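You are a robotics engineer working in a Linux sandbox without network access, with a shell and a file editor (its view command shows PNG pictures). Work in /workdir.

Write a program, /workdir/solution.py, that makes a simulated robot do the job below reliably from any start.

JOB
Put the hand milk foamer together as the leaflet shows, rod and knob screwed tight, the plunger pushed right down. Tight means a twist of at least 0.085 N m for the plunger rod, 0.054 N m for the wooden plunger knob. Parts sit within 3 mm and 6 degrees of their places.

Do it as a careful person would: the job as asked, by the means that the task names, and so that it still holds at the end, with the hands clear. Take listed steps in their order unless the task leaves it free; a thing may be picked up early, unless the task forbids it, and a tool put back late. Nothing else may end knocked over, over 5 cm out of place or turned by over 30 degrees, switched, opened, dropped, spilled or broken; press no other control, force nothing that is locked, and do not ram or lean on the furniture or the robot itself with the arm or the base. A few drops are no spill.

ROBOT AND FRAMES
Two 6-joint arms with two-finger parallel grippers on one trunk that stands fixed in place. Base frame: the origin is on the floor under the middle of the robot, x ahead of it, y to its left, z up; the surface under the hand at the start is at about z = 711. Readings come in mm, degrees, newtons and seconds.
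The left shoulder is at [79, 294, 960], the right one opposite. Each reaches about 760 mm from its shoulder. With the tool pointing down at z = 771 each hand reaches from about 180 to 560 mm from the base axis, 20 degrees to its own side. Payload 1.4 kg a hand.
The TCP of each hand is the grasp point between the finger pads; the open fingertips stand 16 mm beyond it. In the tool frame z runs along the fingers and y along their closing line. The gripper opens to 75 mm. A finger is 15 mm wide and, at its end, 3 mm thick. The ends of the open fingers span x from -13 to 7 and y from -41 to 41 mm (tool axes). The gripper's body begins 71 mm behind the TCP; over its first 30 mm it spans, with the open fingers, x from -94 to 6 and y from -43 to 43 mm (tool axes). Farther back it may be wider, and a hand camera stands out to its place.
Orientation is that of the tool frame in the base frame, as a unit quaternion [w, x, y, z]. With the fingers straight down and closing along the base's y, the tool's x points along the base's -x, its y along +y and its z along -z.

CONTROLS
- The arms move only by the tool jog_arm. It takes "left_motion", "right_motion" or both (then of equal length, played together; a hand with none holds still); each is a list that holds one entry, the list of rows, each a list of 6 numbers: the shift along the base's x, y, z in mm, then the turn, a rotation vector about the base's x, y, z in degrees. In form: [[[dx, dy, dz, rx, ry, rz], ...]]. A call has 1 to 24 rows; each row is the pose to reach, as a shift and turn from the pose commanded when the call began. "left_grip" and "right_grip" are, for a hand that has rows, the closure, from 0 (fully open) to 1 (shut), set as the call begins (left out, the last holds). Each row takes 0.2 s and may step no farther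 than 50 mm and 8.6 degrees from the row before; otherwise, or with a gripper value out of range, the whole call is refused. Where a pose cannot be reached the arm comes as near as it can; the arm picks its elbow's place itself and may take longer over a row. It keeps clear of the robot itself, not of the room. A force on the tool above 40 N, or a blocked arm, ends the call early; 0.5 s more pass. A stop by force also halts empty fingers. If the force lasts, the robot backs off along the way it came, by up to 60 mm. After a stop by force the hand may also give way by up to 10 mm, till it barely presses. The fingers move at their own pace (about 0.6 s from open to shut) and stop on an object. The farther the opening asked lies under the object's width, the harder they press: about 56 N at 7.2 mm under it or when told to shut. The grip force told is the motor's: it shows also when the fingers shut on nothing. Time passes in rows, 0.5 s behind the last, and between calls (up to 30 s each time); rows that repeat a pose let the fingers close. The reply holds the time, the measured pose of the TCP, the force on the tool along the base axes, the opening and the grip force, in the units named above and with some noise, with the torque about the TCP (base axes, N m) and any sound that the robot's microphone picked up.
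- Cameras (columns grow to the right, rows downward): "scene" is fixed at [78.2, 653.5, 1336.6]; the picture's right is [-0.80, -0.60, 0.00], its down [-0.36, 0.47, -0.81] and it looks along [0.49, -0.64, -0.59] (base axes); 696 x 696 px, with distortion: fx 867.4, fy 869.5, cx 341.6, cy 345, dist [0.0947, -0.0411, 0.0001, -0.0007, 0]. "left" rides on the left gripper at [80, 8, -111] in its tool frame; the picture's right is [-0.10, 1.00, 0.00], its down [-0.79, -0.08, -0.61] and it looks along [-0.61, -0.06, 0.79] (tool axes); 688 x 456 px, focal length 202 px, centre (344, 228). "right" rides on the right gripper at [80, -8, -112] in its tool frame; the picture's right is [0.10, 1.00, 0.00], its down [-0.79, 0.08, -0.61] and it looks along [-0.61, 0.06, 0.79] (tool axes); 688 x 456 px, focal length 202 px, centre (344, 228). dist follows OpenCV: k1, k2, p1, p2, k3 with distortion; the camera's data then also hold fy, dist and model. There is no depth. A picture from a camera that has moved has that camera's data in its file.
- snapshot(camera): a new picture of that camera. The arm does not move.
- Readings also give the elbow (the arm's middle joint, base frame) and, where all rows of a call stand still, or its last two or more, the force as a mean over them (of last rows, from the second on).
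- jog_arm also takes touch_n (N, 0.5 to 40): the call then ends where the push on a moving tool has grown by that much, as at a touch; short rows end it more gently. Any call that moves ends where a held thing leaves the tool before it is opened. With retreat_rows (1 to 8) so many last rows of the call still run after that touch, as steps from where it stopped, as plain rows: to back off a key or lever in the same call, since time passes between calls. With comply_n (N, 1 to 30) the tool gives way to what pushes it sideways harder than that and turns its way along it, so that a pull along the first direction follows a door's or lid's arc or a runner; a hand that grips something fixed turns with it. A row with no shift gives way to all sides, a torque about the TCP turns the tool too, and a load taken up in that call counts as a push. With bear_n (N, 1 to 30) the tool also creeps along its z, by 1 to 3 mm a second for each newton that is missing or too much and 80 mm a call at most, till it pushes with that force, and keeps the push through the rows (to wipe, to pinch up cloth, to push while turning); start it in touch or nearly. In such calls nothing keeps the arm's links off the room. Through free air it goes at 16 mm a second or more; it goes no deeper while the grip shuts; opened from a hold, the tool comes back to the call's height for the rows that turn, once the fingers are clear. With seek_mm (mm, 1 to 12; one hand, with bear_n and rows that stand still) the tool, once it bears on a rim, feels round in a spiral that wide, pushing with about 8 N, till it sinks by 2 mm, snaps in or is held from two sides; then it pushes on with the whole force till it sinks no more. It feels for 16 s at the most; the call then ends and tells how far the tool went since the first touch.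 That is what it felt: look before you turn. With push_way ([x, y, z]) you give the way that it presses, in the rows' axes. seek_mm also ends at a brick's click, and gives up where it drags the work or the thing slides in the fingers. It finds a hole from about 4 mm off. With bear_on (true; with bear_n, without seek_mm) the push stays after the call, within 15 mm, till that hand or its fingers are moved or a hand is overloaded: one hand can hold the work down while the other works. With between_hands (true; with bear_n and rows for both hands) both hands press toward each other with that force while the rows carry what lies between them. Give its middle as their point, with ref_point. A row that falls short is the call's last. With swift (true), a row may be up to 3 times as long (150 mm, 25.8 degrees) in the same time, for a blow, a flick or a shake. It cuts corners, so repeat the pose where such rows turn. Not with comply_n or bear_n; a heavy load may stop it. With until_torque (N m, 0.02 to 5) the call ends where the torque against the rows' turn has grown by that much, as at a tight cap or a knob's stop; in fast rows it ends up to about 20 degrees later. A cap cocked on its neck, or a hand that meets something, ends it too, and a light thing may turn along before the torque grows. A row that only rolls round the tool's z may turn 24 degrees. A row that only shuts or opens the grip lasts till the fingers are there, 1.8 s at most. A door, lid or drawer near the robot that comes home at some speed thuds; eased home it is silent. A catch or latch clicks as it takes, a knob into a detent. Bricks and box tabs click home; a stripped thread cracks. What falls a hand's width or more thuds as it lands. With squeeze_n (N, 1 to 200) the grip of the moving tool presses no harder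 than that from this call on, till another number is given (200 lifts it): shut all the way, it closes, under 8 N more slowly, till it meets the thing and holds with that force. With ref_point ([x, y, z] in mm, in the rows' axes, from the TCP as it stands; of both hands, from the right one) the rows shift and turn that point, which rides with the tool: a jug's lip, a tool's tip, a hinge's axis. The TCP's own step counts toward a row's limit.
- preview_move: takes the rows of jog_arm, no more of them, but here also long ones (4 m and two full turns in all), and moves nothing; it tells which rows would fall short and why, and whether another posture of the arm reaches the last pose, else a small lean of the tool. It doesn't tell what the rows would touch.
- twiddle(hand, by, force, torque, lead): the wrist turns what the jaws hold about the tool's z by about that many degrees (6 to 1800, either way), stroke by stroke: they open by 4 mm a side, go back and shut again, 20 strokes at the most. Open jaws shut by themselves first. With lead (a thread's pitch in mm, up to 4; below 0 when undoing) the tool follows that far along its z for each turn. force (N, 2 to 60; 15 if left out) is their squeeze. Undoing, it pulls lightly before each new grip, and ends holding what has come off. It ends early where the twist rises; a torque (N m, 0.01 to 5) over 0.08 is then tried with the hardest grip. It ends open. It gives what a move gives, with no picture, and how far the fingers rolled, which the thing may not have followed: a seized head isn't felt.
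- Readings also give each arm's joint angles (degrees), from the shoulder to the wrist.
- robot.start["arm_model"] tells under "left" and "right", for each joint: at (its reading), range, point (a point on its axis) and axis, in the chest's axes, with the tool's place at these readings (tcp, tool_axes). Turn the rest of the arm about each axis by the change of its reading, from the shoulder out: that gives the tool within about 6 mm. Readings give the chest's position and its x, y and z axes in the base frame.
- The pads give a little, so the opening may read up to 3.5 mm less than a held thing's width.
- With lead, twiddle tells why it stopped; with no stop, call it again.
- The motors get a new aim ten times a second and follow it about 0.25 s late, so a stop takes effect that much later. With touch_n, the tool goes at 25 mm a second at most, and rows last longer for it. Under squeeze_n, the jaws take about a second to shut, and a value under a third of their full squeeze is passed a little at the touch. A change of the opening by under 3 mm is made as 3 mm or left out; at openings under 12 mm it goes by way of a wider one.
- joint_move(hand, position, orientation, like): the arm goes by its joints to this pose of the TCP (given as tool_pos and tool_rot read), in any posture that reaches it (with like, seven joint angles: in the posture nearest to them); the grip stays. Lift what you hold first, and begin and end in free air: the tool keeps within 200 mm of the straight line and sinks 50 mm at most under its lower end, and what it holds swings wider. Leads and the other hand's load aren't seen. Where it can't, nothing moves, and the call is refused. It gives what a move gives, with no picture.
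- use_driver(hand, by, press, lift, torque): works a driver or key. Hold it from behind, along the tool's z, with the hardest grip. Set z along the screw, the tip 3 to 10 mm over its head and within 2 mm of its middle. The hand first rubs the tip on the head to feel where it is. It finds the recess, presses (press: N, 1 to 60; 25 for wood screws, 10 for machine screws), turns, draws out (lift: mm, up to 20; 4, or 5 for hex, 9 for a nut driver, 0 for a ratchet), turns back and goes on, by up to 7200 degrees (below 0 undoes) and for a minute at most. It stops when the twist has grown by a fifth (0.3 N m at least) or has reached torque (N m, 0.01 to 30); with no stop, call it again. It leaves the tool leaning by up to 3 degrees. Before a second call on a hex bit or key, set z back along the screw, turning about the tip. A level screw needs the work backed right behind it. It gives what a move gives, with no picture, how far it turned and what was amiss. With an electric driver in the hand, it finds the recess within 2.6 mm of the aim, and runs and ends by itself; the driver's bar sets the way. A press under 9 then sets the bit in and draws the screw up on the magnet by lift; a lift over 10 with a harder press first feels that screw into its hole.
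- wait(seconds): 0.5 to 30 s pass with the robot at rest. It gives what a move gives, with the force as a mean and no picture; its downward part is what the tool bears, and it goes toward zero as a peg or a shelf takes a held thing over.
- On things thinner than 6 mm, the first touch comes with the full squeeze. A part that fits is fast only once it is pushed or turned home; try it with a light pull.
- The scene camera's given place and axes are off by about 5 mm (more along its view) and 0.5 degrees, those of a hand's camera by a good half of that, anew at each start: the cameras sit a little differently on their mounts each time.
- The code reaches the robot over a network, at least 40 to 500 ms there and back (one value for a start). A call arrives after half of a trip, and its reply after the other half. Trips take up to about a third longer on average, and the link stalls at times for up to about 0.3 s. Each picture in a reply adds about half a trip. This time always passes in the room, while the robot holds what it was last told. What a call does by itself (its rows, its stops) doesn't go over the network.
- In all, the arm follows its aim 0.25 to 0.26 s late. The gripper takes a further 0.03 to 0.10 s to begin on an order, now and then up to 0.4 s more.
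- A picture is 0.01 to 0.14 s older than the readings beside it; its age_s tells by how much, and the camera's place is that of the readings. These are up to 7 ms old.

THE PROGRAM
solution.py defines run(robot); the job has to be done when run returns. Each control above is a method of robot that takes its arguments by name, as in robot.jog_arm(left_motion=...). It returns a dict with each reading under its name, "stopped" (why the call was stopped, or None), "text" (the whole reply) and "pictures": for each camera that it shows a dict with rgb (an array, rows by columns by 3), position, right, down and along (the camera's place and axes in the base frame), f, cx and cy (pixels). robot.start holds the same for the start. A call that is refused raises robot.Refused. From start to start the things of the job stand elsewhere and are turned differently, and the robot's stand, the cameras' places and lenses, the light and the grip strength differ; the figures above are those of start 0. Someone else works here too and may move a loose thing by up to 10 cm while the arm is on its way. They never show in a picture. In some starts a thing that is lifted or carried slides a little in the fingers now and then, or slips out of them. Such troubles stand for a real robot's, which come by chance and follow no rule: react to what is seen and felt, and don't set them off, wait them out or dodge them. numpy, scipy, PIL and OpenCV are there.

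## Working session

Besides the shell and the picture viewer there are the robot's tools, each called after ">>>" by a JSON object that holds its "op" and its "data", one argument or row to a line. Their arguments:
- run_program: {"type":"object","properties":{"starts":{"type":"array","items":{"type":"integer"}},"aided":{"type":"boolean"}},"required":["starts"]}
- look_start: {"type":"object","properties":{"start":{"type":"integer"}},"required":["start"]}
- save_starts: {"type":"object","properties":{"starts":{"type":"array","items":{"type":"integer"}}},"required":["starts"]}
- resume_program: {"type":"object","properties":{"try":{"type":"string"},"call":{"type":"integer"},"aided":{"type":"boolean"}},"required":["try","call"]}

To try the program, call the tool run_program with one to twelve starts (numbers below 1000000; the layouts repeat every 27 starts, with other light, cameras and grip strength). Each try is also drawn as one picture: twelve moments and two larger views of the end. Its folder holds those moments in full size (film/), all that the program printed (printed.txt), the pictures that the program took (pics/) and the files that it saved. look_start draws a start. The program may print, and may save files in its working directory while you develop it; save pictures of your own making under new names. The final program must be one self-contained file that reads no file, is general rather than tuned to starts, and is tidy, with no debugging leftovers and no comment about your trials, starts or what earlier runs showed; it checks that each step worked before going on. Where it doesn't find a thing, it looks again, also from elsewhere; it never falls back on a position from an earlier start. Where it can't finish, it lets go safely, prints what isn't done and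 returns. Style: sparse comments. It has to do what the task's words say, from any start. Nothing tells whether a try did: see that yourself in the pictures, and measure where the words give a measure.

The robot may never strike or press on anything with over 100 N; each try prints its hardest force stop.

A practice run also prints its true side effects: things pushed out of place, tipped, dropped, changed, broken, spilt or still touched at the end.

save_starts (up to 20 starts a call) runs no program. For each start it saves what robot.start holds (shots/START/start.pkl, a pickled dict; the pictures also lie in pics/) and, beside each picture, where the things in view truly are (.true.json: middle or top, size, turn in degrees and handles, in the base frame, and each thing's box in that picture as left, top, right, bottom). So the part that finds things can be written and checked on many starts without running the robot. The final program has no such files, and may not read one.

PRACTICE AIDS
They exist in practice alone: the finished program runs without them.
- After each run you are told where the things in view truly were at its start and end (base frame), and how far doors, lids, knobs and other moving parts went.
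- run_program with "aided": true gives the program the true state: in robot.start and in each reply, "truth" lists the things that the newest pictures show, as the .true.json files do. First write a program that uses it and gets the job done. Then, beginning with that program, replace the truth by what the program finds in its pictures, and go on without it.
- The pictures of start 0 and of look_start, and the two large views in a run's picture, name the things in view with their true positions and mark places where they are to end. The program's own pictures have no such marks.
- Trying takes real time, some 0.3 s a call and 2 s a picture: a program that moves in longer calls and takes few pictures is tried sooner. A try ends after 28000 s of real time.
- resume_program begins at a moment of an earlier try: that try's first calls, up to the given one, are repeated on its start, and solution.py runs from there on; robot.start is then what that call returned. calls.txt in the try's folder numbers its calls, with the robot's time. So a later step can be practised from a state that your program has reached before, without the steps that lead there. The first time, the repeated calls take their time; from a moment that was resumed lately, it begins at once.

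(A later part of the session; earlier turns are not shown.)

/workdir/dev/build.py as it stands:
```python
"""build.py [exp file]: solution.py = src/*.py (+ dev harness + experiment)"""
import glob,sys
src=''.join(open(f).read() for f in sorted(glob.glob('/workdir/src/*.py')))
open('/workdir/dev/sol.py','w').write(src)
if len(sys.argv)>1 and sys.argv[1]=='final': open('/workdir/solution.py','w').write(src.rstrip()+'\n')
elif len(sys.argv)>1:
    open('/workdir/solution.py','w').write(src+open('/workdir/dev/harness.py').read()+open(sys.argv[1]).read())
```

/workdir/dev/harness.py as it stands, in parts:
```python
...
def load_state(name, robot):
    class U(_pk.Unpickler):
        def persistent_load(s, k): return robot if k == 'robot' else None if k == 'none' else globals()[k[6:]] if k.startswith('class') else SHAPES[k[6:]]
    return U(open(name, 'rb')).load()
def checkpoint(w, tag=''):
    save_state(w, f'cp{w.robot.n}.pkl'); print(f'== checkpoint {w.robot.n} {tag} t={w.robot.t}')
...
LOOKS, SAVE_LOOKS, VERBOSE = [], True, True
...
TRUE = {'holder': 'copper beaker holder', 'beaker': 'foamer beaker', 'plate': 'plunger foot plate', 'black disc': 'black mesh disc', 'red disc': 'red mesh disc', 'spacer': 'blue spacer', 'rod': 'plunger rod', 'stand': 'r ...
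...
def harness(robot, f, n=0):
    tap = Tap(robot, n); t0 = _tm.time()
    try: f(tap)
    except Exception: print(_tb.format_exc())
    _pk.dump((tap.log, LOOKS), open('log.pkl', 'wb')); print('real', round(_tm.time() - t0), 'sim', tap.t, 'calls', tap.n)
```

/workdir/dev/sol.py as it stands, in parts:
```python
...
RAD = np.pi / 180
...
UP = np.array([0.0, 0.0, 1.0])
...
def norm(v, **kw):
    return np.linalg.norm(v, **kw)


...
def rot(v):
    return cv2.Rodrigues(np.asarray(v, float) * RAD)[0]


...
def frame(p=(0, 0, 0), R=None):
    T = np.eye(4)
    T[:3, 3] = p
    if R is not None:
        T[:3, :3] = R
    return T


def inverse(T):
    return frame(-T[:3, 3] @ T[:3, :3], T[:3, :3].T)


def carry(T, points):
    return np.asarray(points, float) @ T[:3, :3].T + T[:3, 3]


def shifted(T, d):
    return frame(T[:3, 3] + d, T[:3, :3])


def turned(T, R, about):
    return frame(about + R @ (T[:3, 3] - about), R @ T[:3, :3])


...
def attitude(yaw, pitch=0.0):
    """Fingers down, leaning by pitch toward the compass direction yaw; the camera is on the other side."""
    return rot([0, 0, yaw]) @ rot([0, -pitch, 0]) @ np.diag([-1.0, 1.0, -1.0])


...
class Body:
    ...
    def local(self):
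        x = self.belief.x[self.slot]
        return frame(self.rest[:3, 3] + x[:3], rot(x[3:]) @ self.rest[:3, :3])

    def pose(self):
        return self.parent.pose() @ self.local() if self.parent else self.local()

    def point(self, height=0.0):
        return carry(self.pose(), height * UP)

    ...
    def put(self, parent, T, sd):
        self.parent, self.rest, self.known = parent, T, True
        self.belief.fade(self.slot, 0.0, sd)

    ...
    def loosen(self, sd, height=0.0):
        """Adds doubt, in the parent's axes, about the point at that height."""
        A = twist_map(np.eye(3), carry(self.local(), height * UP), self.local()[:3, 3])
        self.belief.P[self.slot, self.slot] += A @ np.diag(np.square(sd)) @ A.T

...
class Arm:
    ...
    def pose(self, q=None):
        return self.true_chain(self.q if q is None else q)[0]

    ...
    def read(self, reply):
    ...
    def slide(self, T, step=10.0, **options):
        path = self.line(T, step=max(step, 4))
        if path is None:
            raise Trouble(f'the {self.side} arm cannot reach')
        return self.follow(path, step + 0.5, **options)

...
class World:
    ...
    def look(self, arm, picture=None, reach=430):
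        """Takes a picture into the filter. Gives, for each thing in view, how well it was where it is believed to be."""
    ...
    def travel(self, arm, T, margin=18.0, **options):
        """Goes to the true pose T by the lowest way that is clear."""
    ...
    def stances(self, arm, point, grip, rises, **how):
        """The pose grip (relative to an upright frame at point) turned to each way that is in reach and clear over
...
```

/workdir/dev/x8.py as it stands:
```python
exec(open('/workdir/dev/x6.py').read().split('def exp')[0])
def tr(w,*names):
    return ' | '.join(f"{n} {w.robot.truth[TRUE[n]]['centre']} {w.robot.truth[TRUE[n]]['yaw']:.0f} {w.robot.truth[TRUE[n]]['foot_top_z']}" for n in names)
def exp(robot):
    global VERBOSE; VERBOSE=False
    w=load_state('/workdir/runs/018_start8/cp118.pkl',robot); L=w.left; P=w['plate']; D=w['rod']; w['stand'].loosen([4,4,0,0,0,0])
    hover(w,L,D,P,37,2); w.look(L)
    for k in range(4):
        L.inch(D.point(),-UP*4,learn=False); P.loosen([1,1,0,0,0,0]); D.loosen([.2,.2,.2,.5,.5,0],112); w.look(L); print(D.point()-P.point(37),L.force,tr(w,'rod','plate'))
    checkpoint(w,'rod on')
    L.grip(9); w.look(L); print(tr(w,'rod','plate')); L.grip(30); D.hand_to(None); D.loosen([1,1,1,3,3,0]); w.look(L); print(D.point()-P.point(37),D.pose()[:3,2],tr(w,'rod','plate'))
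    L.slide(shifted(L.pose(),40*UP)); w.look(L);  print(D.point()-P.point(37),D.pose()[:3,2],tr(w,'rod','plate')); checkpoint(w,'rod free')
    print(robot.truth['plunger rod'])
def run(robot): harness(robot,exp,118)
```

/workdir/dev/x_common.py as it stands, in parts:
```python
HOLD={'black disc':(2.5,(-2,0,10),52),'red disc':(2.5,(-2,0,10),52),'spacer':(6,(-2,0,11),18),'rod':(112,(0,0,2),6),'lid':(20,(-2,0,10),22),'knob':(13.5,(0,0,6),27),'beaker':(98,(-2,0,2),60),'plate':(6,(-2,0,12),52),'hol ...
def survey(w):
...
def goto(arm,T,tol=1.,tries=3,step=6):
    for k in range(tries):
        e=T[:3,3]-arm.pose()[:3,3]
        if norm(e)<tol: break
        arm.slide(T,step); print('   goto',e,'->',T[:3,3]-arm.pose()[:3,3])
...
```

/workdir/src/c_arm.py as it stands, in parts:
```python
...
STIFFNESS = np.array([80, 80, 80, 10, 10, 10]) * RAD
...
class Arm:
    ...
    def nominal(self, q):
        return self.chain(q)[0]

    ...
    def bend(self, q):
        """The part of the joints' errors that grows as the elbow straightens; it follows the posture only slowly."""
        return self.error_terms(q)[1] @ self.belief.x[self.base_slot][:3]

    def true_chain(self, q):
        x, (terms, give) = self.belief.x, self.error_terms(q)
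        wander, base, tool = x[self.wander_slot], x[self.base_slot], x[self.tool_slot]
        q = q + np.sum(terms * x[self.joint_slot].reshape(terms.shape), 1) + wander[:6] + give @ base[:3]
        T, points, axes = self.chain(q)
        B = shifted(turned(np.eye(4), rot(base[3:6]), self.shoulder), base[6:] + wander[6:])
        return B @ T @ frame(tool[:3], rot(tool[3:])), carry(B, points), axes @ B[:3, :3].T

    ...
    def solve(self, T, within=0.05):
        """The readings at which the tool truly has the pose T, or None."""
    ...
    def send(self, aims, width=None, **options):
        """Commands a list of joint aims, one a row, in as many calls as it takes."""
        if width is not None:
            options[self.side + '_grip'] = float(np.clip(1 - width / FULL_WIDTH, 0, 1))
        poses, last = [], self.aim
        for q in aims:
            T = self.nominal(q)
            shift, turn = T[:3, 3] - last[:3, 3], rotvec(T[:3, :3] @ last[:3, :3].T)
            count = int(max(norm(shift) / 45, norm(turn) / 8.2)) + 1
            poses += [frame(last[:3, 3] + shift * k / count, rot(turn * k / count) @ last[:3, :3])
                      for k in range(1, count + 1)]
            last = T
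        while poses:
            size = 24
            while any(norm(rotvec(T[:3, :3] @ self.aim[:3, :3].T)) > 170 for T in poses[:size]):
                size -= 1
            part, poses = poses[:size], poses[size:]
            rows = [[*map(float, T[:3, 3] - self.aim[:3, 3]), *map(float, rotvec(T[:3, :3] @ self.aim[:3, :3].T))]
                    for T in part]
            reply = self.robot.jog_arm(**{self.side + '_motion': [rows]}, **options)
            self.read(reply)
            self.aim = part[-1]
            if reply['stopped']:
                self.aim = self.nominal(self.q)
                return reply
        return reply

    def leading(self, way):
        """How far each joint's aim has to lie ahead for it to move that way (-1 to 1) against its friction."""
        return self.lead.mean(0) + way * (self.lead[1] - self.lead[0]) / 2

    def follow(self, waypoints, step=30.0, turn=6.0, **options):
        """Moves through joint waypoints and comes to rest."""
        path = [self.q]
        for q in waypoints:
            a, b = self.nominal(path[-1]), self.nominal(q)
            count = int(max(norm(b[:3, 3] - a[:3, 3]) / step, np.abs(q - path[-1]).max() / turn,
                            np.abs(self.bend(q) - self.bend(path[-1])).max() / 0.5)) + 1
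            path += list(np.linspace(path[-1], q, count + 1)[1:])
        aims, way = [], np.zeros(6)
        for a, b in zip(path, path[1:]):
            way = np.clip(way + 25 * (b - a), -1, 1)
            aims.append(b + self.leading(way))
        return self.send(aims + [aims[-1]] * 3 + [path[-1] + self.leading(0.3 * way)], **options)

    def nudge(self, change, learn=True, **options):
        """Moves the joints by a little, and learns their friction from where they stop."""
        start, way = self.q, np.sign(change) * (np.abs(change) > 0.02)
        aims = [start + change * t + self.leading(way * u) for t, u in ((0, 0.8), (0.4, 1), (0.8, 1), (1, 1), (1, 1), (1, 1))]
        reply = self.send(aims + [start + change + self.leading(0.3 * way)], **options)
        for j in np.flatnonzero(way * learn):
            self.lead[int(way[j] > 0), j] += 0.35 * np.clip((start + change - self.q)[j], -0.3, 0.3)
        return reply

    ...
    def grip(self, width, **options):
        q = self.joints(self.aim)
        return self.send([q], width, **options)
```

>>> {"op": "resume_program", "data": {
  "try": "018_start8",
  "call": 118,
  "aided": true
}}

```text
start 8: the program ran to its end; ended at 231 s after 22 calls; force stops 0; side effects: none; picture: runs/019_start8/film.png
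truly, at the start (base frame, mm): copper beaker holder middle [520.0, 152.0, 758.0], turned -153.0 degrees; foamer beaker middle [501.0, 298.0, 768.0], turned -171.0 degrees; plunger foot plate middle [407.0, 156.0, 729.0], turned -41.0 degrees; black mesh disc middle [383.0, 54.0, 735.0], turned -80.0 degrees; blue spacer middle [469.0, 58.0, 716.0], turned 48.0 degrees; red mesh disc middle [400.0, -37.0, 735.0], turned -80.0 degrees; copper foamer lid middle [391.0, 293.0, 724.0], turned 114.0 degrees; plunger rod middle [475.0, -7.0, 783.0], turned -82.0 degrees; wooden plunger knob middle [386.0, -133.0, 723.0], turned 153.0 degrees; disc rest middle [391.0, 9.0, 726.0], turned -80.0 degrees; pebble middle [524.0, -142.0, 798.0], turned 42.0 degrees; pebble middle [538.0, -100.0, 797.0], turned -4.0 degrees; bamboo plant middle [580.0, -137.0, 1018.0], turned -80.0 degrees; rod stand middle [475.0, -7.0, 722.0], turned -82.0 degrees; pebble middle [538.0, -160.0, 797.0], turned -70.0 degrees; pebble middle [560.0, -93.0, 798.0], turned -12.0 degrees
truly, at the end (base frame, mm): copper beaker holder middle [520.0, 152.0, 758.0], turned -153.0 degrees; foamer beaker middle [501.0, 298.0, 768.0], turned -171.0 degrees; plunger foot plate middle [402.0, 158.0, 729.0], turned -43.0 degrees; black mesh disc middle [402.0, 159.0, 722.0], turned 63.0 degrees; blue spacer middle [403.0, 158.0, 730.0], turned 19.0 degrees; red mesh disc middle [402.0, 159.0, 737.0], turned -27.0 degrees; copper foamer lid middle [391.0, 293.0, 724.0], turned 114.0 degrees; plunger rod middle [402.0, 158.0, 812.0], turned -62.0 degrees; wooden plunger knob middle [386.0, -133.0, 723.0], turned 153.0 degrees; disc rest middle [391.0, 9.0, 726.0], turned -80.0 degrees; rod stand middle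 [471.0, -5.0, 722.0], turned -83.0 degrees; pebble middle [538.0, -100.0, 797.0], turned -4.0 degrees; leaflet middle [704.0, 138.0, 844.0], turned -90.0 degrees; pebble middle [560.0, -93.0, 798.0], turned -12.0 degrees; pebble middle [582.0, -100.0, 798.0], turned -73.0 degrees; bamboo plant middle [580.0, -137.0, 1018.0], turned -80.0 degrees
      hover [-0.17  0.15 -1.53] [ 0.   -0.21 -0.  ] -> [-1.08  0.01 -0.62]
      hover [-1.08  0.01 -0.62] [-0.07 -0.06 -0.  ] -> [ 1.83 -0.97  2.19]
      hover [ 1.83 -0.97  2.19] [-0.29 -0.71 -0.  ] -> [ 1.45 -0.04  1.46]
      hover [ 1.45 -0.04  1.46] [-0.11 -0.58 -0.  ] -> [ 0.29 -0.74  0.22]
      hover [ 0.29 -0.74  0.22] [-0.29 -0.29 -0.  ] -> [ 0.27 -0.62  0.12]
      hover [ 0.27 -0.62  0.12] [-0.28 -0.28 -0.  ] -> [0.71 0.55 0.14]
      hover [0.71 0.55 0.14] [-0.03 -0.38 -0.  ] -> [ 0.34 -0.24  0.12]
[-1.03  0.07 -1.21] [-1.6  0.5  0.9] rod [404.0, 157.0, 813.0] -62 [746.0, 880.0] | plate [402.0, 159.0, 730.0] -43 [711.0, 749.0]
[-1.52  0.22 -1.14] [-0.2  1.2  1.6] rod [404.0, 157.0, 813.0] -62 [746.0, 880.0] | plate [402.0, 158.0, 730.0] -43 [711.0, 749.0]
[-1.64  0.22 -1.05] [-1.3 -0.4  2.7] rod [404.0, 157.0, 813.0] -62 [746.0, 880.0] | plate [402.0, 158.0, 730.0] -43 [711.0, 749.0]
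[-1.78  0.39 -0.99] [-1.5  1.3  1.9] rod [404.0, 157.0, 813.0] -62 [746.0, 880.0] | plate [403.0, 158.0, 730.0] -43 [711.0, 749.0]
== checkpoint 134 rod on t=225.0
rod [402.0, 158.0, 812.0] -62 [746.0, 879.0] | plate [402.0, 158.0, 729.0] -43 [711.0, 748.0]
[-1.04  0.3  -3.01] [ 0.05 -0.02  1.  ] rod [402.0, 158.0, 812.0] -62 [746.0, 879.0] | plate [402.0, 158.0, 729.0] -43 [711.0, 748.0]
[-0.72  0.07 -3.24] [ 0.05 -0.02  1.  ] rod [402.0, 158.0, 812.0] -62 [746.0, 879.0] | plate [402.0, 158.0, 729.0] -43 [711.0, 748.0]
== checkpoint 140 rod free t=231.2
{'name': 'plunger rod', 'centre': [402.0, 158.0, 812.0], 'size': [14.0, 14.0, 133.0], 'yaw': -62.0, 'tilt': 0, 'foot_top_z': [746.0, 879.0]}
real 136 sim 231.2 calls 140
```

```bash
cd /workdir; cat > dev/x9.py <<'E'
exec(open('/workdir/dev/x8.py').read().split('def exp(')[0].replace("split('def exp')","split('def '+'exp')"))
def exp(robot):
    global VERBOSE; VERBOSE=False
    w=load_state('/workdir/runs/019_start8/cp140.pkl',robot); L=w.left; P=w['plate']; D=w['rod']; D.put(P,frame(35*UP),[.2,.2,1,.2,.2,1]); P.loosen([1,1,0,0,0,0])
    T=w.stances(L,D.point(114),frame(R=attitude(0)),(0,40),between=[D],width=30)[0][1]; w.travel(L,shifted(T,40*UP)); w.look(L); T[:3,3]=D.point(114); L.slide(T); w.look(L); T[:3,3]=D.point(114); goto(L,T,1); w.look(L)
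    print(D.local()[:3,3],D.point(114)-L.pose()[:3,3]); checkpoint(w,'at rod')
    for k in range(4):
        r=robot.twiddle(hand='left',by=180,force=15,lead=1.0); L.read(r); P.loosen([3,3,0,0,0,0]); D.loosen([0,0,1,0,0,0]); w.look(L); print(robot.t,L.q,L.width,D.local()[:3,3],tr(w,'rod','plate','red disc'))
def run(robot): harness(robot,exp,140)
E
grep -n "def exp" dev/x8.py; python3 - <<'E'
s=open('/workdir/dev/x6.py').read().split('def exp')[0]+'''def tr(w,*names):
    return ' | '.join(f"{n} {w.robot.truth[TRUE[n]]['centre']} {w.robot.truth[TRUE[n]]['yaw']:.0f} {w.robot.truth[TRUE[n]]['foot_top_z']} t{w.robot.truth[TRUE[n]].get('tilt')}" for n in names)
'''
open('/workdir/dev/x_more.py','w').write(s)
E
sed -i 1d dev/x9.py; cat dev/x_common.py dev/x_more.py dev/x9.py > dev/e9.py; python3 dev/build.py dev/e9.py
```

```text
1:exec(open('/workdir/dev/x6.py').read().split('def exp')[0])
4:def exp(robot):
```

>>> {"op": "resume_program", "data": {
  "try": "019_start8",
  "call": 140,
  "aided": true
}}

```text
start 8: the program ran to its end; ended at 391 s after 13 calls; force stops 0; side effects: none; picture: runs/020_start8/film.png
truly, at the start (base frame, mm): copper beaker holder middle [520.0, 152.0, 758.0], turned -153.0 degrees; foamer beaker middle [501.0, 298.0, 768.0], turned -171.0 degrees; plunger foot plate middle [407.0, 156.0, 729.0], turned -41.0 degrees; black mesh disc middle [383.0, 54.0, 735.0], turned -80.0 degrees; blue spacer middle [469.0, 58.0, 716.0], turned 48.0 degrees; red mesh disc middle [400.0, -37.0, 735.0], turned -80.0 degrees; copper foamer lid middle [391.0, 293.0, 724.0], turned 114.0 degrees; plunger rod middle [475.0, -7.0, 783.0], turned -82.0 degrees; wooden plunger knob middle [386.0, -133.0, 723.0], turned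 153.0 degrees; disc rest middle [391.0, 9.0, 726.0], turned -80.0 degrees; pebble middle [524.0, -142.0, 798.0], turned 42.0 degrees; pebble middle [538.0, -100.0, 797.0], turned -4.0 degrees; bamboo plant middle [580.0, -137.0, 1018.0], turned -80.0 degrees; rod stand middle [475.0, -7.0, 722.0], turned -82.0 degrees; pebble middle [538.0, -160.0, 797.0], turned -70.0 degrees; pebble middle [560.0, -93.0, 798.0], turned -12.0 degrees
truly, at the end (base frame, mm): copper beaker holder middle [520.0, 152.0, 758.0], turned -153.0 degrees; foamer beaker middle [501.0, 298.0, 768.0], turned -171.0 degrees; plunger foot plate middle [426.0, 123.0, 729.0], turned 32.0 degrees; black mesh disc middle [427.0, 123.0, 722.0], turned 139.0 degrees; blue spacer middle [427.0, 123.0, 730.0], turned 94.0 degrees; red mesh disc middle [427.0, 123.0, 737.0], turned 48.0 degrees; copper foamer lid middle [391.0, 293.0, 724.0], turned 114.0 degrees; plunger rod middle [426.0, 123.0, 812.0], turned -56.0 degrees; wooden plunger knob middle [386.0, -133.0, 723.0], turned 153.0 degrees; disc rest middle [391.0, 9.0, 726.0], turned -80.0 degrees; rod stand middle [471.0, -5.0, 722.0], turned -83.0 degrees; pebble middle [538.0, -100.0, 797.0], turned -4.0 degrees; pebble middle [560.0, -93.0, 798.0], turned -12.0 degrees; leaflet middle [704.0, 138.0, 844.0], turned -90.0 degrees; pebble middle [582.0, -100.0, 798.0], turned -73.0 degrees; pebble middle [524.0, -142.0, 798.0], turned 42.0 degrees
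[-0.02 -0.04 34.95] [-0.95  0.1   0.35]
== checkpoint 145 at rod t=240.0
  [146] fingers rolled: 180.0 | strokes: 2
283.5 [ 27.82  34.86  90.4   61.86  87.98 -93.11] 75.0 [-0.03 -0.04 34.95] rod [411.0, 152.0, 812.0] 119 [746.0, 879.0] t0 | plate [411.0, 152.0, 729.0] 161 [711.0, 748.0] t0 | red disc [411.0, 152.0, 737.0] 177 [735.0, 740.0] t0
  [148] fingers rolled: 180.0 | strokes: 2
317.1 [ 28.73  37.88  87.71  62.02  87.99 -92.  ] 52.0 [-0.03 -0.04 34.94] rod [411.0, 136.0, 812.0] -60 [746.0, 879.0] t0 | plate [411.0, 136.0, 729.0] 2 [711.0, 748.0] t0 | red disc [411.0, 136.0, 737.0] 18 [735.0, 740.0] t0
  [150] fingers rolled: 180.0 | strokes: 2
343.4 [ 29.59  41.58  82.89  62.9   87.8  -90.  ] 32.0 [-0.04 -0.04 34.41] rod [423.0, 130.0, 812.0] 121 [746.0, 879.0] t0 | plate [423.0, 130.0, 729.0] -154 [711.0, 748.0] t0 | red disc [423.0, 130.0, 737.0] -138 [735.0, 740.0] t0
  [152] fingers rolled: 180.0 | strokes: 3
390.7 [ 29.68  44.59  81.04  62.14  87.91 -88.19] 51.2 [-0.05 -0.04 34.36] rod [426.0, 123.0, 812.0] -56 [746.0, 879.0] t0 | plate [426.0, 123.0, 729.0] 32 [711.0, 748.0] t0 | red disc [427.0, 123.0, 737.0] 48 [735.0, 740.0] t0
real 361 sim 390.7 calls 153
```

```bash
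cd /workdir; python3 - <<'E'
s=open('src/c_arm.py').read()
a=s.index("    def follow(self"); b=s.index("    def nudge(self")
s=s[:a]+'''    def pressing(self, q, force):
        """How far the aims have to lie from the posture q for the tool to press straight down with that force."""
        if not force:
            return 0.0
        T, points, axes = self.true_chain(q)
        return -force * np.cross(axes, T[:3, 3] - points)[:, 2] / 1000 / STIFFNESS

    def follow(self, waypoints, step=30.0, turn=6.0, press=0.0, rest=True, **options):
        """Moves through joint waypoints and comes to rest."""
        path = [self.q]
        for q in waypoints:
            a, b = self.nominal(path[-1]), self.nominal(q)
            count = int(max(norm(b[:3, 3] - a[:3, 3]) / step, np.abs(q - path[-1]).max() / turn,
                            np.abs(self.bend(q) - self.bend(path[-1])).max() / 0.5)) + 1
            path += list(np.linspace(path[-1], q, count + 1)[1:])
        aims, way = [], np.zeros(6)
        for a, b in zip(path, path[1:]):
            way = np.clip(way + 25 * (b - a), -1, 1)
            aims.append(b + self.leading(way) + self.pressing(b, press))
        eased = aims[-1] + self.leading(0.3 * way) - self.leading(way)
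        return self.send(aims + ([aims[-1]] * 3 + [eased] if rest else []), **options)

    def lean(self, before, after, **options):
        """Changes the force with which the tool presses down, where it stands."""
        forces = np.linspace(before, after, 2 + int(abs(after - before) / 4))[1:]
        return self.send([self.q + self.leading(0) + self.pressing(self.q, f) for f in forces], **options)

'''+s[b:]
open('src/c_arm.py','w').write(s)
E
cat >> dev/x_more.py <<'E'
def arc(arm,about,angle,T=None,step=5.5):
    T=arm.pose() if T is None else T; n=int(abs(angle)/step)+1
    return [arm.solve(turned(T,rot(UP*angle*k/n),about)) for k in range(1,n+1)]
def atyaw(arm,p,yaw,pad=(-3,0,0)):
    return frame(p,attitude(np.arctan2(*(p-arm.shoulder)[1::-1])/RAD+yaw))@inverse(frame(pad))
E
cat > dev/x10.py <<'E'
def exp(robot):
    global VERBOSE; VERBOSE=False
    w=load_state('/workdir/runs/020_start8/cp145.pkl',robot); L=w.left; P=w['plate']; D=w['rod']; H=100
    L.grip(26); yaw=0
    for k,F in enumerate((4,8,8,12,12,12,12,12)):
        L.follow(arc(L,D.point(),90-yaw,atyaw(L,D.point(H),yaw)),turn=8); w.look(L); T=atyaw(L,D.point(H),90); L.slide(T); e=carry(inverse(L.pose()),D.point(H))
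        L.grip(0,squeeze_n=30); c=L.pose(); c=carry(c,carry(inverse(c),D.point(H))*[1,0,1]); L.lean(0,F); f0=L.force; t0=L.torque; p0=carry(L.pose(),[-3,0,0])
        path=arc(L,c,-180); out=[]
        for part in (path[:11],path[11:22],path[22:]):
            L.follow(part,turn=8,press=F,rest=False); out.append(np.r_[L.force,L.torque[2],carry(L.pose(),[-3,0,0])-p0])
        L.lean(F,0); L.grip(26); yaw=-90; P.loosen([3,3,0,0,0,0]); D.loosen([0,0,1,0,0,0]); w.look(L)
        print(k,F,'t',robot.t,'e',e,'f0',f0,t0[2],D.local()[2,3],tr(w,'rod','plate')); print(np.array(out)); checkpoint(w)
def run(robot): harness(robot,exp,145)
E
cat dev/x_common.py dev/x_more.py dev/x10.py > dev/e10.py; python3 dev/build.py dev/e10.py
```

```text
(no output)
```

>>> {"op": "resume_program", "data": {
  "try": "020_start8",
  "call": 145,
  "aided": true
}}

```text
start 8: the program ran to its end; ended at 451 s after 97 calls; force stops 0; side effects: none; picture: runs/021_start8/film.png
truly, at the start (base frame, mm): copper beaker holder middle [520.0, 152.0, 758.0], turned -153.0 degrees; foamer beaker middle [501.0, 298.0, 768.0], turned -171.0 degrees; plunger foot plate middle [407.0, 156.0, 729.0], turned -41.0 degrees; black mesh disc middle [383.0, 54.0, 735.0], turned -80.0 degrees; blue spacer middle [469.0, 58.0, 716.0], turned 48.0 degrees; red mesh disc middle [400.0, -37.0, 735.0], turned -80.0 degrees; copper foamer lid middle [391.0, 293.0, 724.0], turned 114.0 degrees; plunger rod middle [475.0, -7.0, 783.0], turned -82.0 degrees; wooden plunger knob middle [386.0, -133.0, 723.0], turned 153.0 degrees; disc rest middle [391.0, 9.0, 726.0], turned -80.0 degrees; pebble middle [524.0, -142.0, 798.0], turned 42.0 degrees; pebble middle [538.0, -100.0, 797.0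], turned -4.0 degrees; bamboo plant middle [580.0, -137.0, 1018.0], turned -80.0 degrees; rod stand middle [475.0, -7.0, 722.0], turned -82.0 degrees; pebble middle [538.0, -160.0, 797.0], turned -70.0 degrees; pebble middle [560.0, -93.0, 798.0], turned -12.0 degrees
truly, at the end (base frame, mm): copper beaker holder middle [520.0, 152.0, 758.0], turned -153.0 degrees; foamer beaker middle [501.0, 298.0, 768.0], turned -171.0 degrees; plunger foot plate middle [409.0, 157.0, 729.0], turned -52.0 degrees; black mesh disc middle [408.0, 158.0, 722.0], turned 55.0 degrees; blue spacer middle [408.0, 157.0, 730.0], turned 11.0 degrees; red mesh disc middle [408.0, 158.0, 737.0], turned -35.0 degrees; copper foamer lid middle [391.0, 293.0, 724.0], turned 114.0 degrees; plunger rod middle [409.0, 157.0, 808.0], turned -62.0 degrees; wooden plunger knob middle [386.0, -133.0, 723.0], turned 153.0 degrees; disc rest middle [391.0, 9.0, 726.0], turned -80.0 degrees; rod stand middle [471.0, -5.0, 722.0], turned -83.0 degrees; leaflet middle [704.0, 138.0, 844.0], turned -90.0 degrees; pebble middle [538.0, -100.0, 797.0], turned -4.0 degrees; pebble middle [560.0, -93.0, 798.0], turned -12.0 degrees; pebble middle [582.0, -100.0, 798.0], turned -73.0 degrees; pebble middle [524.0, -142.0, 798.0], turned 42.0 degrees
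 1.48 -0.42]
 [ 1.5  -1.3   3.5  -0.01  1.34  1.54 -0.35]]
== checkpoint 158  t=266.5
1 8 t 292.2 e [-3.7   1.03  1.66] f0 [1.8 0.4 5.6] 0.04 34.30669779344226 rod [404.0, 158.0, 811.0] -62 [745.0, 878.0] t0 | plate [404.0, 158.0, 729.0] -46 [711.0, 748.0] t0
[[-1.7  -0.9   8.    0.07  0.14  0.49 -0.33]
 [ 0.9  -0.5   7.1  -0.02  0.34  0.47 -0.82]
 [ 1.2  -0.4   7.1   0.01  0.87 -0.   -0.91]]
== checkpoint 170  t=292.2
2 8 t 318.1 e [-3.76  0.68  0.68] f0 [ 0.7 -0.1  7.3] 0.01 34.068903264741614 rod [405.0, 158.0, 811.0] 118 [744.0, 877.0] t0 | plate [405.0, 158.0, 729.0] -47 [711.0, 748.0] t0
[[-1.9   0.4   7.4   0.04 -0.33  0.44  0.03]
 [ 0.9  -0.6   7.1   0.03 -0.07  0.36 -0.18]
 [ 1.3  -0.8   6.6   0.04  0.57  0.08 -0.25]]
== checkpoint 182  t=318.1
3 12 t 344.6 e [-3.72 -0.26  0.43] f0 [0.2 0.2 9.9] -0.01 33.563883222392825 rod [405.0, 158.0, 810.0] -62 [744.0, 877.0] t0 | plate [405.0, 158.0, 729.0] -48 [711.0, 748.0] t0
[[-2.    0.3  11.6   0.04 -0.08 -0.01 -0.31]
 [ 2.1  -1.   11.4   0.03 -0.4  -0.05 -0.48]
 [ 0.9   0.1  12.3   0.01 -0.01 -0.29 -0.54]]
== checkpoint 194  t=344.6
4 12 t 371.2 e [-3.62  0.54  0.46] f0 [-0.9 -0.4 10.6] 0.01 33.105307166166554 rod [405.0, 158.0, 810.0] 118 [743.0, 876.0] t0 | plate [405.0, 158.0, 729.0] -48 [711.0, 748.0] t0
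[[-1.6   0.6  12.9   0.03 -0.04 -0.59 -0.28]
 [-0.2  -0.3  10.5   0.01  0.2  -0.59 -0.37]
 [ 2.3  -0.7   9.1   0.04  0.03 -1.14 -0.64]]
== checkpoint 206  t=371.2
5 12 t 397.7 e [-3.58  1.6   0.99] f0 [ 0.9  0.  10.7] 0.01 32.84807260626416 rod [407.0, 157.0, 809.0] -62 [743.0, 876.0] t0 | plate [407.0, 157.0, 729.0] -49 [711.0, 748.0] t0
[[-0.1   1.5  12.5   0.08  0.16 -0.45 -0.02]
 [ 0.8  -0.6  11.6   0.02  0.29 -0.22 -0.38]
 [-0.2   0.4  11.2   0.02  0.22 -0.5  -0.84]]
== checkpoint 218  t=397.7
6 12 t 424.0 e [-3.64 -1.09  0.32] f0 [-0.2 -0.2 10.6] 0.03 32.433979508918746 rod [407.0, 158.0, 809.0] 118 [742.0, 875.0] t0 | plate [407.0, 158.0, 729.0] -51 [711.0, 748.0] t0
[[-1.5   0.3  11.7  -0.01  0.27  0.26 -0.31]
 [ 0.4  -0.8  12.2   0.03 -0.16 -0.6  -0.64]
 [ 2.    0.   11.4  -0.01 -0.53 -0.52 -0.81]]
== checkpoint 230  t=424.0
7 12 t 450.2 e [-4.35  0.76 -0.28] f0 [-1.4  0.2 10.4] -0.01 31.54719625885428 rod [409.0, 157.0, 808.0] -62 [742.0, 875.0] t0 | plate [409.0, 157.0, 729.0] -52 [711.0, 748.0] t0
[[-2.2   1.5  12.7   0.04 -0.59 -0.17 -0.13]
 [ 2.6  -0.7  10.1   0.   -0.21  0.3  -0.1 ]
 [ 2.4  -0.7  11.3   0.02 -0.03 -0.16 -0.67]]
== checkpoint 242  t=450.2
real 606 sim 450.2 calls 242
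```

```bash
cd /workdir; cat > dev/x11.py <<'E'
def exp(robot):
    global VERBOSE; VERBOSE=False
    w=load_state('/workdir/runs/021_start8/cp242.pkl',robot); L=w.left; P=w['plate']; D=w['rod']; H=100; yaw=-90
    for k,F in enumerate((8,8,8,12,12,12,20)):
        L.follow(arc(L,D.point(),90-yaw,atyaw(L,D.point(H),yaw),14),turn=16,swift=True); w.look(L); T=atyaw(L,D.point(H),90); L.slide(T); e=carry(inverse(L.pose()),D.point(H))
        L.grip(0,squeeze_n=45); c=L.pose(); c=carry(c,carry(inverse(c),D.point(H))*[1,0,1]); L.lean(0,F); f0=L.force; t0=L.torque; p0=carry(L.pose(),[-3,0,0])
        if k>=3: checkpoint(w,'pressed')
        path=arc(L,c,-180,step=5.5 if k>2 else 11); out=[]; n=4 if k>2 else 24
        for i in range(0,len(path),n):
            part=path[i:i+n]
            L.follow(part,turn=8 if k>2 else 13,press=F,rest=False,swift=k<=2); out.append(np.r_[L.force,L.torque[2],(L.q-part[-1])[5],carry(L.pose(),[-3,0,0])-p0])
        L.lean(F,0); L.grip(26); P.loosen([3,3,0,0,0,0]); D.loosen([0,0,1,0,0,0]); w.look(L)
        print(k,F,'t',robot.t,'e',e,'f0',f0,t0[2],'%.2f'%D.local()[2,3],tr(w,'rod','plate')); print(np.array(out)); checkpoint(w)
def run(robot): harness(robot,exp,242)
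E
cat dev/x_common.py dev/x_more.py dev/x11.py > dev/e11.py; sed -i 's/count = int(max(norm(shift) \/ 45, norm(turn) \/ 8.2)) + 1/count = int(max(norm(shift) \/ 45, norm(turn) \/ 8.2) \/ (3 if options.get('"'swift'"') else 1)) + 1/' src/c_arm.py; python3 dev/build.py dev/e11.py
```

```text
(no output)
```

>>> {"op": "resume_program", "data": {
  "try": "021_start8",
  "call": 242,
  "aided": true
}}

```text
start 8: the program ran to its end; ended at 606 s after 105 calls; force stops 0; side effects: none; picture: runs/022_start8/film.png
truly, at the start (base frame, mm): copper beaker holder middle [520.0, 152.0, 758.0], turned -153.0 degrees; foamer beaker middle [501.0, 298.0, 768.0], turned -171.0 degrees; plunger foot plate middle [407.0, 156.0, 729.0], turned -41.0 degrees; black mesh disc middle [383.0, 54.0, 735.0], turned -80.0 degrees; blue spacer middle [469.0, 58.0, 716.0], turned 48.0 degrees; red mesh disc middle [400.0, -37.0, 735.0], turned -80.0 degrees; copper foamer lid middle [391.0, 293.0, 724.0], turned 114.0 degrees; plunger rod middle [475.0, -7.0, 783.0], turned -82.0 degrees; wooden plunger knob middle [386.0, -133.0, 723.0], turned 153.0 degrees; disc rest middle [391.0, 9.0, 726.0], turned -80.0 degrees; pebble middle [524.0, -142.0, 798.0], turned 42.0 degrees; pebble middle [538.0, -100.0, 797.0], turned -4.0 degrees; bamboo plant middle [580.0, -137.0, 1018.0], turned -80.0 degrees; rod stand middle [475.0, -7.0, 722.0], turned -82.0 degrees; pebble middle [538.0, -160.0, 797.0], turned -70.0 degrees; pebble middle [560.0, -93.0, 798.0], turned -12.0 degrees
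truly, at the end (base frame, mm): copper beaker holder middle [520.0, 152.0, 758.0], turned -153.0 degrees; foamer beaker middle [501.0, 298.0, 768.0], turned -171.0 degrees; plunger foot plate middle [409.0, 158.0, 729.0], turned 78.0 degrees; black mesh disc middle [409.0, 157.0, 722.0], turned -176.0 degrees; blue spacer middle [410.0, 158.0, 730.0], turned 138.0 degrees; red mesh disc middle [409.0, 157.0, 737.0], turned 94.0 degrees; copper foamer lid middle [391.0, 293.0, 724.0], turned 114.0 degrees; plunger rod middle [409.0, 158.0, 806.0], turned 55.0 degrees; wooden plunger knob middle [386.0, -133.0, 723.0], turned 153.0 degrees; disc rest middle [391.0, 9.0, 726.0], turned -80.0 degrees; rod stand middle [471.0, -5.0, 722.0], turned -83.0 degrees; leaflet middle [704.0, 138.0, 844.0], turned -90.0 degrees; pebble middle [538.0, -100.0, 797.0], turned -4.0 degrees; pebble middle [560.0, -93.0, 798.0], turned -12.0 degrees; pebble middle [582.0, -100.0, 798.0], turned -73.0 degrees; pebble middle [524.0, -142.0, 798.0], turned 42.0 degrees
2  0.03  0.14  0.05 -0.09]
 [-0.7   0.2  13.2   0.    0.13 -0.17  0.15 -0.08]
 [-1.    0.9  13.2   0.03  0.49  0.02 -0.38 -0.04]
 [ 0.8  -0.7  11.2   0.02  0.34  0.07 -0.59 -0.4 ]
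 [ 1.3  -0.7  11.7   0.    0.37 -0.02 -0.64 -0.55]
 [ 1.    0.1  11.5   0.03  0.43 -0.02 -0.39 -0.48]
 [ 0.8  -0.3  12.3   0.05  0.37  0.12 -0.76 -0.66]
 [ 1.4  -0.2  10.3   0.05  0.26  0.22 -0.73 -0.52]]
== checkpoint 293  t=527.2
== checkpoint 299 pressed t=537.6
4 12 t 553.4 e [-4.31 -0.06 -0.04] f0 [ 0.2 -0.7 11.3] 0.01 30.50 rod [410.0, 159.0, 806.0] -150 [740.0, 873.0] t0 | plate [410.0, 159.0, 729.0] -130 [711.0, 748.0] t0
[[-2.3   0.7  12.7   0.01  0.51 -0.27  0.1  -0.44]
 [-1.2   0.2  11.7   0.05  0.97 -0.32  0.45 -0.92]
 [-1.4  -0.4  11.6   0.07  0.69 -0.38  0.73 -1.27]
 [-0.1   0.   10.8   0.08  0.78 -0.74  1.71 -1.45]
 [-0.6  -0.2  10.2   0.11  0.85 -1.07  2.44 -1.87]
 [-0.7  -0.7  10.8   0.05  0.91 -0.51  2.11 -1.95]
 [ 1.2   1.   10.    0.09  0.68  0.04  3.23 -2.03]
 [ 1.8  -1.4  10.4   0.1   0.53  0.78  2.35 -1.91]
 [ 1.8  -0.1  10.    0.09  0.52  0.29  2.08 -1.97]]
== checkpoint 311  t=553.4
== checkpoint 317 pressed t=563.6
5 12 t 579.3 e [-3.82 -0.03  0.24] f0 [ 0.2  0.1 10.3] 0.05 30.31 rod [408.0, 159.0, 806.0] 60 [740.0, 873.0] t0 | plate [408.0, 159.0, 729.0] 82 [711.0, 748.0] t0
[[-0.8   0.4  11.5   0.13  0.89  0.23  0.88  0.  ]
 [-1.9   0.5  13.    0.08  1.04 -0.18  0.95 -0.22]
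 [-2.3  -0.2  11.8   0.11  1.04 -0.5   0.67  0.06]
 [-1.5   0.7  11.1   0.08  0.72 -0.71  0.32 -0.29]
 [ 1.2  -1.3  11.2   0.1   0.87 -0.43  0.48 -0.41]
 [-0.6   0.5   8.    0.1   0.72 -0.57 -1.31 -0.58]
 [ 2.   -0.8  10.1   0.05  0.87 -1.69 -1.13 -0.58]
 [-0.5  -1.1  10.2   0.11  0.64 -1.76 -0.89 -0.72]
 [ 1.2  -1.8  11.6   0.14  1.02 -2.17 -0.67 -0.6 ]]
== checkpoint 329  t=579.3
== checkpoint 335 pressed t=590.1
6 20 t 606.0 e [-3.1   0.35  0.52] f0 [-0.5  0.1 18.9] 0.03 30.23 rod [409.0, 158.0, 806.0] 55 [740.0, 873.0] t0 | plate [409.0, 158.0, 729.0] 78 [711.0, 748.0] t0
[[-0.6  -0.7  20.    0.07  0.4  -0.24 -0.39 -0.55]
 [-1.1  -0.5  19.9   0.08  0.66 -0.52  0.05 -1.41]
 [-0.1  -0.4  20.6   0.05  0.85 -0.63  0.33 -2.24]
 [-0.8   0.5  18.5   0.1   0.7  -0.35  0.33 -2.76]
 [-1.1   2.4  14.7   0.01  0.42 -0.09 -0.43 -3.63]
 [ 1.9  -0.2  16.6   0.1   0.74 -0.11 -0.5  -4.34]
 [ 1.3   1.1  17.7   0.12  0.57 -0.11  0.15 -4.86]
 [ 1.9   0.1  16.7   0.02  0.39  0.06  0.13 -5.44]
 [ 2.3  -0.7  15.5   0.09  0.56 -0.33  0.25 -5.61]]
== checkpoint 347  t=606.0
real 437 sim 606.0 calls 347
```

```bash
cd /workdir; cat runs/022_start8/printed.txt | cut -c1-220
```

```text
0 8 t 467.2 e [-4.02  0.44  0.3 ] f0 [-0.2  0.1  6.3] 0.0 31.13 rod [409.0, 157.0, 808.0] 118 [741.0, 874.0] t0 | plate [409.0, 157.0, 729.0] -52 [711.0, 748.0] t0
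[[ 0.6   0.1   6.8   0.04  0.41  0.12 -0.2  -0.53]]
== checkpoint 253  t=467.2
1 8 t 484.5 e [-4.    0.25  1.13] f0 [ 1.7 -0.3  6.7] 0.01 30.91 rod [409.0, 157.0, 807.0] -61 [741.0, 874.0] t0 | plate [409.0, 157.0, 729.0] -53 [711.0, 748.0] t0
[[ 0.1   0.9   9.4   0.01  0.41  0.32 -0.5  -1.07]]
== checkpoint 264  t=484.5
2 8 t 501.7 e [-3.66  1.07 -0.09] f0 [ 1.1 -0.1  6.9] -0.01 30.17 rod [410.0, 157.0, 807.0] 119 [740.0, 873.0] t0 | plate [410.0, 157.0, 729.0] -53 [711.0, 748.0] t0
[[ 2.   -0.9   6.8   0.02  0.24 -0.04  0.08 -0.38]]
== checkpoint 275  t=501.7
== checkpoint 281 pressed t=511.9
3 12 t 527.2 e [-3.11  1.61  0.55] f0 [-0.5 -0.4 10.5] 0.03 29.81 rod [410.0, 157.0, 806.0] -62 [740.0, 873.0] t0 | plate [410.0, 157.0, 729.0] -55 [711.0, 748.0] t0
[[-0.3   0.1  12.4   0.05  0.38 -0.25  0.16  0.11]
 [-1.2   0.3  11.4   0.02  0.03  0.14  0.05 -0.09]
 [-0.7   0.2  13.2   0.    0.13 -0.17  0.15 -0.08]
 [-1.    0.9  13.2   0.03  0.49  0.02 -0.38 -0.04]
 [ 0.8  -0.7  11.2   0.02  0.34  0.07 -0.59 -0.4 ]
 [ 1.3  -0.7  11.7   0.    0.37 -0.02 -0.64 -0.55]
 [ 1.    0.1  11.5   0.03  0.43 -0.02 -0.39 -0.48]
 [ 0.8  -0.3  12.3   0.05  0.37  0.12 -0.76 -0.66]
 [ 1.4  -0.2  10.3   0.05  0.26  0.22 -0.73 -0.52]]
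== checkpoint 293  t=527.2
== checkpoint 299 pressed t=537.6
4 12 t 553.4 e [-4.31 -0.06 -0.04] f0 [ 0.2 -0.7 11.3] 0.01 30.50 rod [410.0, 159.0, 806.0] -150 [740.0, 873.0] t0 | plate [410.0, 159.0, 729.0] -130 [711.0, 748.0] t0
[[-2.3   0.7  12.7   0.01  0.51 -0.27  0.1  -0.44]
 [-1.2   0.2  11.7   0.05  0.97 -0.32  0.45 -0.92]
 [-1.4  -0.4  11.6   0.07  0.69 -0.38  0.73 -1.27]
 [-0.1   0.   10.8   0.08  0.78 -0.74  1.71 -1.45]
 [-0.6  -0.2  10.2   0.11  0.85 -1.07  2.44 -1.87]
 [-0.7  -0.7  10.8   0.05  0.91 -0.51  2.11 -1.95]
 [ 1.2   1.   10.    0.09  0.68  0.04  3.23 -2.03]
 [ 1.8  -1.4  10.4   0.1   0.53  0.78  2.35 -1.91]
 [ 1.8  -0.1  10.    0.09  0.52  0.29  2.08 -1.97]]
== checkpoint 311  t=553.4
== checkpoint 317 pressed t=563.6
5 12 t 579.3 e [-3.82 -0.03  0.24] f0 [ 0.2  0.1 10.3] 0.05 30.31 rod [408.0, 159.0, 806.0] 60 [740.0, 873.0] t0 | plate [408.0, 159.0, 729.0] 82 [711.0, 748.0] t0
[[-0.8   0.4  11.5   0.13  0.89  0.23  0.88  0.  ]
 [-1.9   0.5  13.    0.08  1.04 -0.18  0.95 -0.22]
 [-2.3  -0.2  11.8   0.11  1.04 -0.5   0.67  0.06]
 [-1.5   0.7  11.1   0.08  0.72 -0.71  0.32 -0.29]
 [ 1.2  -1.3  11.2   0.1   0.87 -0.43  0.48 -0.41]
 [-0.6   0.5   8.    0.1   0.72 -0.57 -1.31 -0.58]
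 [ 2.   -0.8  10.1   0.05  0.87 -1.69 -1.13 -0.58]
 [-0.5  -1.1  10.2   0.11  0.64 -1.76 -0.89 -0.72]
 [ 1.2  -1.8  11.6   0.14  1.02 -2.17 -0.67 -0.6 ]]
== checkpoint 329  t=579.3
== checkpoint 335 pressed t=590.1
6 20 t 606.0 e [-3.1   0.35  0.52] f0 [-0.5  0.1 18.9] 0.03 30.23 rod [409.0, 158.0, 806.0] 55 [740.0, 873.0] t0 | plate [409.0, 158.0, 729.0] 78 [711.0, 748.0] t0
[[-0.6  -0.7  20.    0.07  0.4  -0.24 -0.39 -0.55]
 [-1.1  -0.5  19.9   0.08  0.66 -0.52  0.05 -1.41]
 [-0.1  -0.4  20.6   0.05  0.85 -0.63  0.33 -2.24]
 [-0.8   0.5  18.5   0.1   0.7  -0.35  0.33 -2.76]
 [-1.1   2.4  14.7   0.01  0.42 -0.09 -0.43 -3.63]
 [ 1.9  -0.2  16.6   0.1   0.74 -0.11 -0.5  -4.34]
 [ 1.3   1.1  17.7   0.12  0.57 -0.11  0.15 -4.86]
 [ 1.9   0.1  16.7   0.02  0.39  0.06  0.13 -5.44]
 [ 2.3  -0.7  15.5   0.09  0.56 -0.33  0.25 -5.61]]
== checkpoint 347  t=606.0
real 437 sim 606.0 calls 347
```

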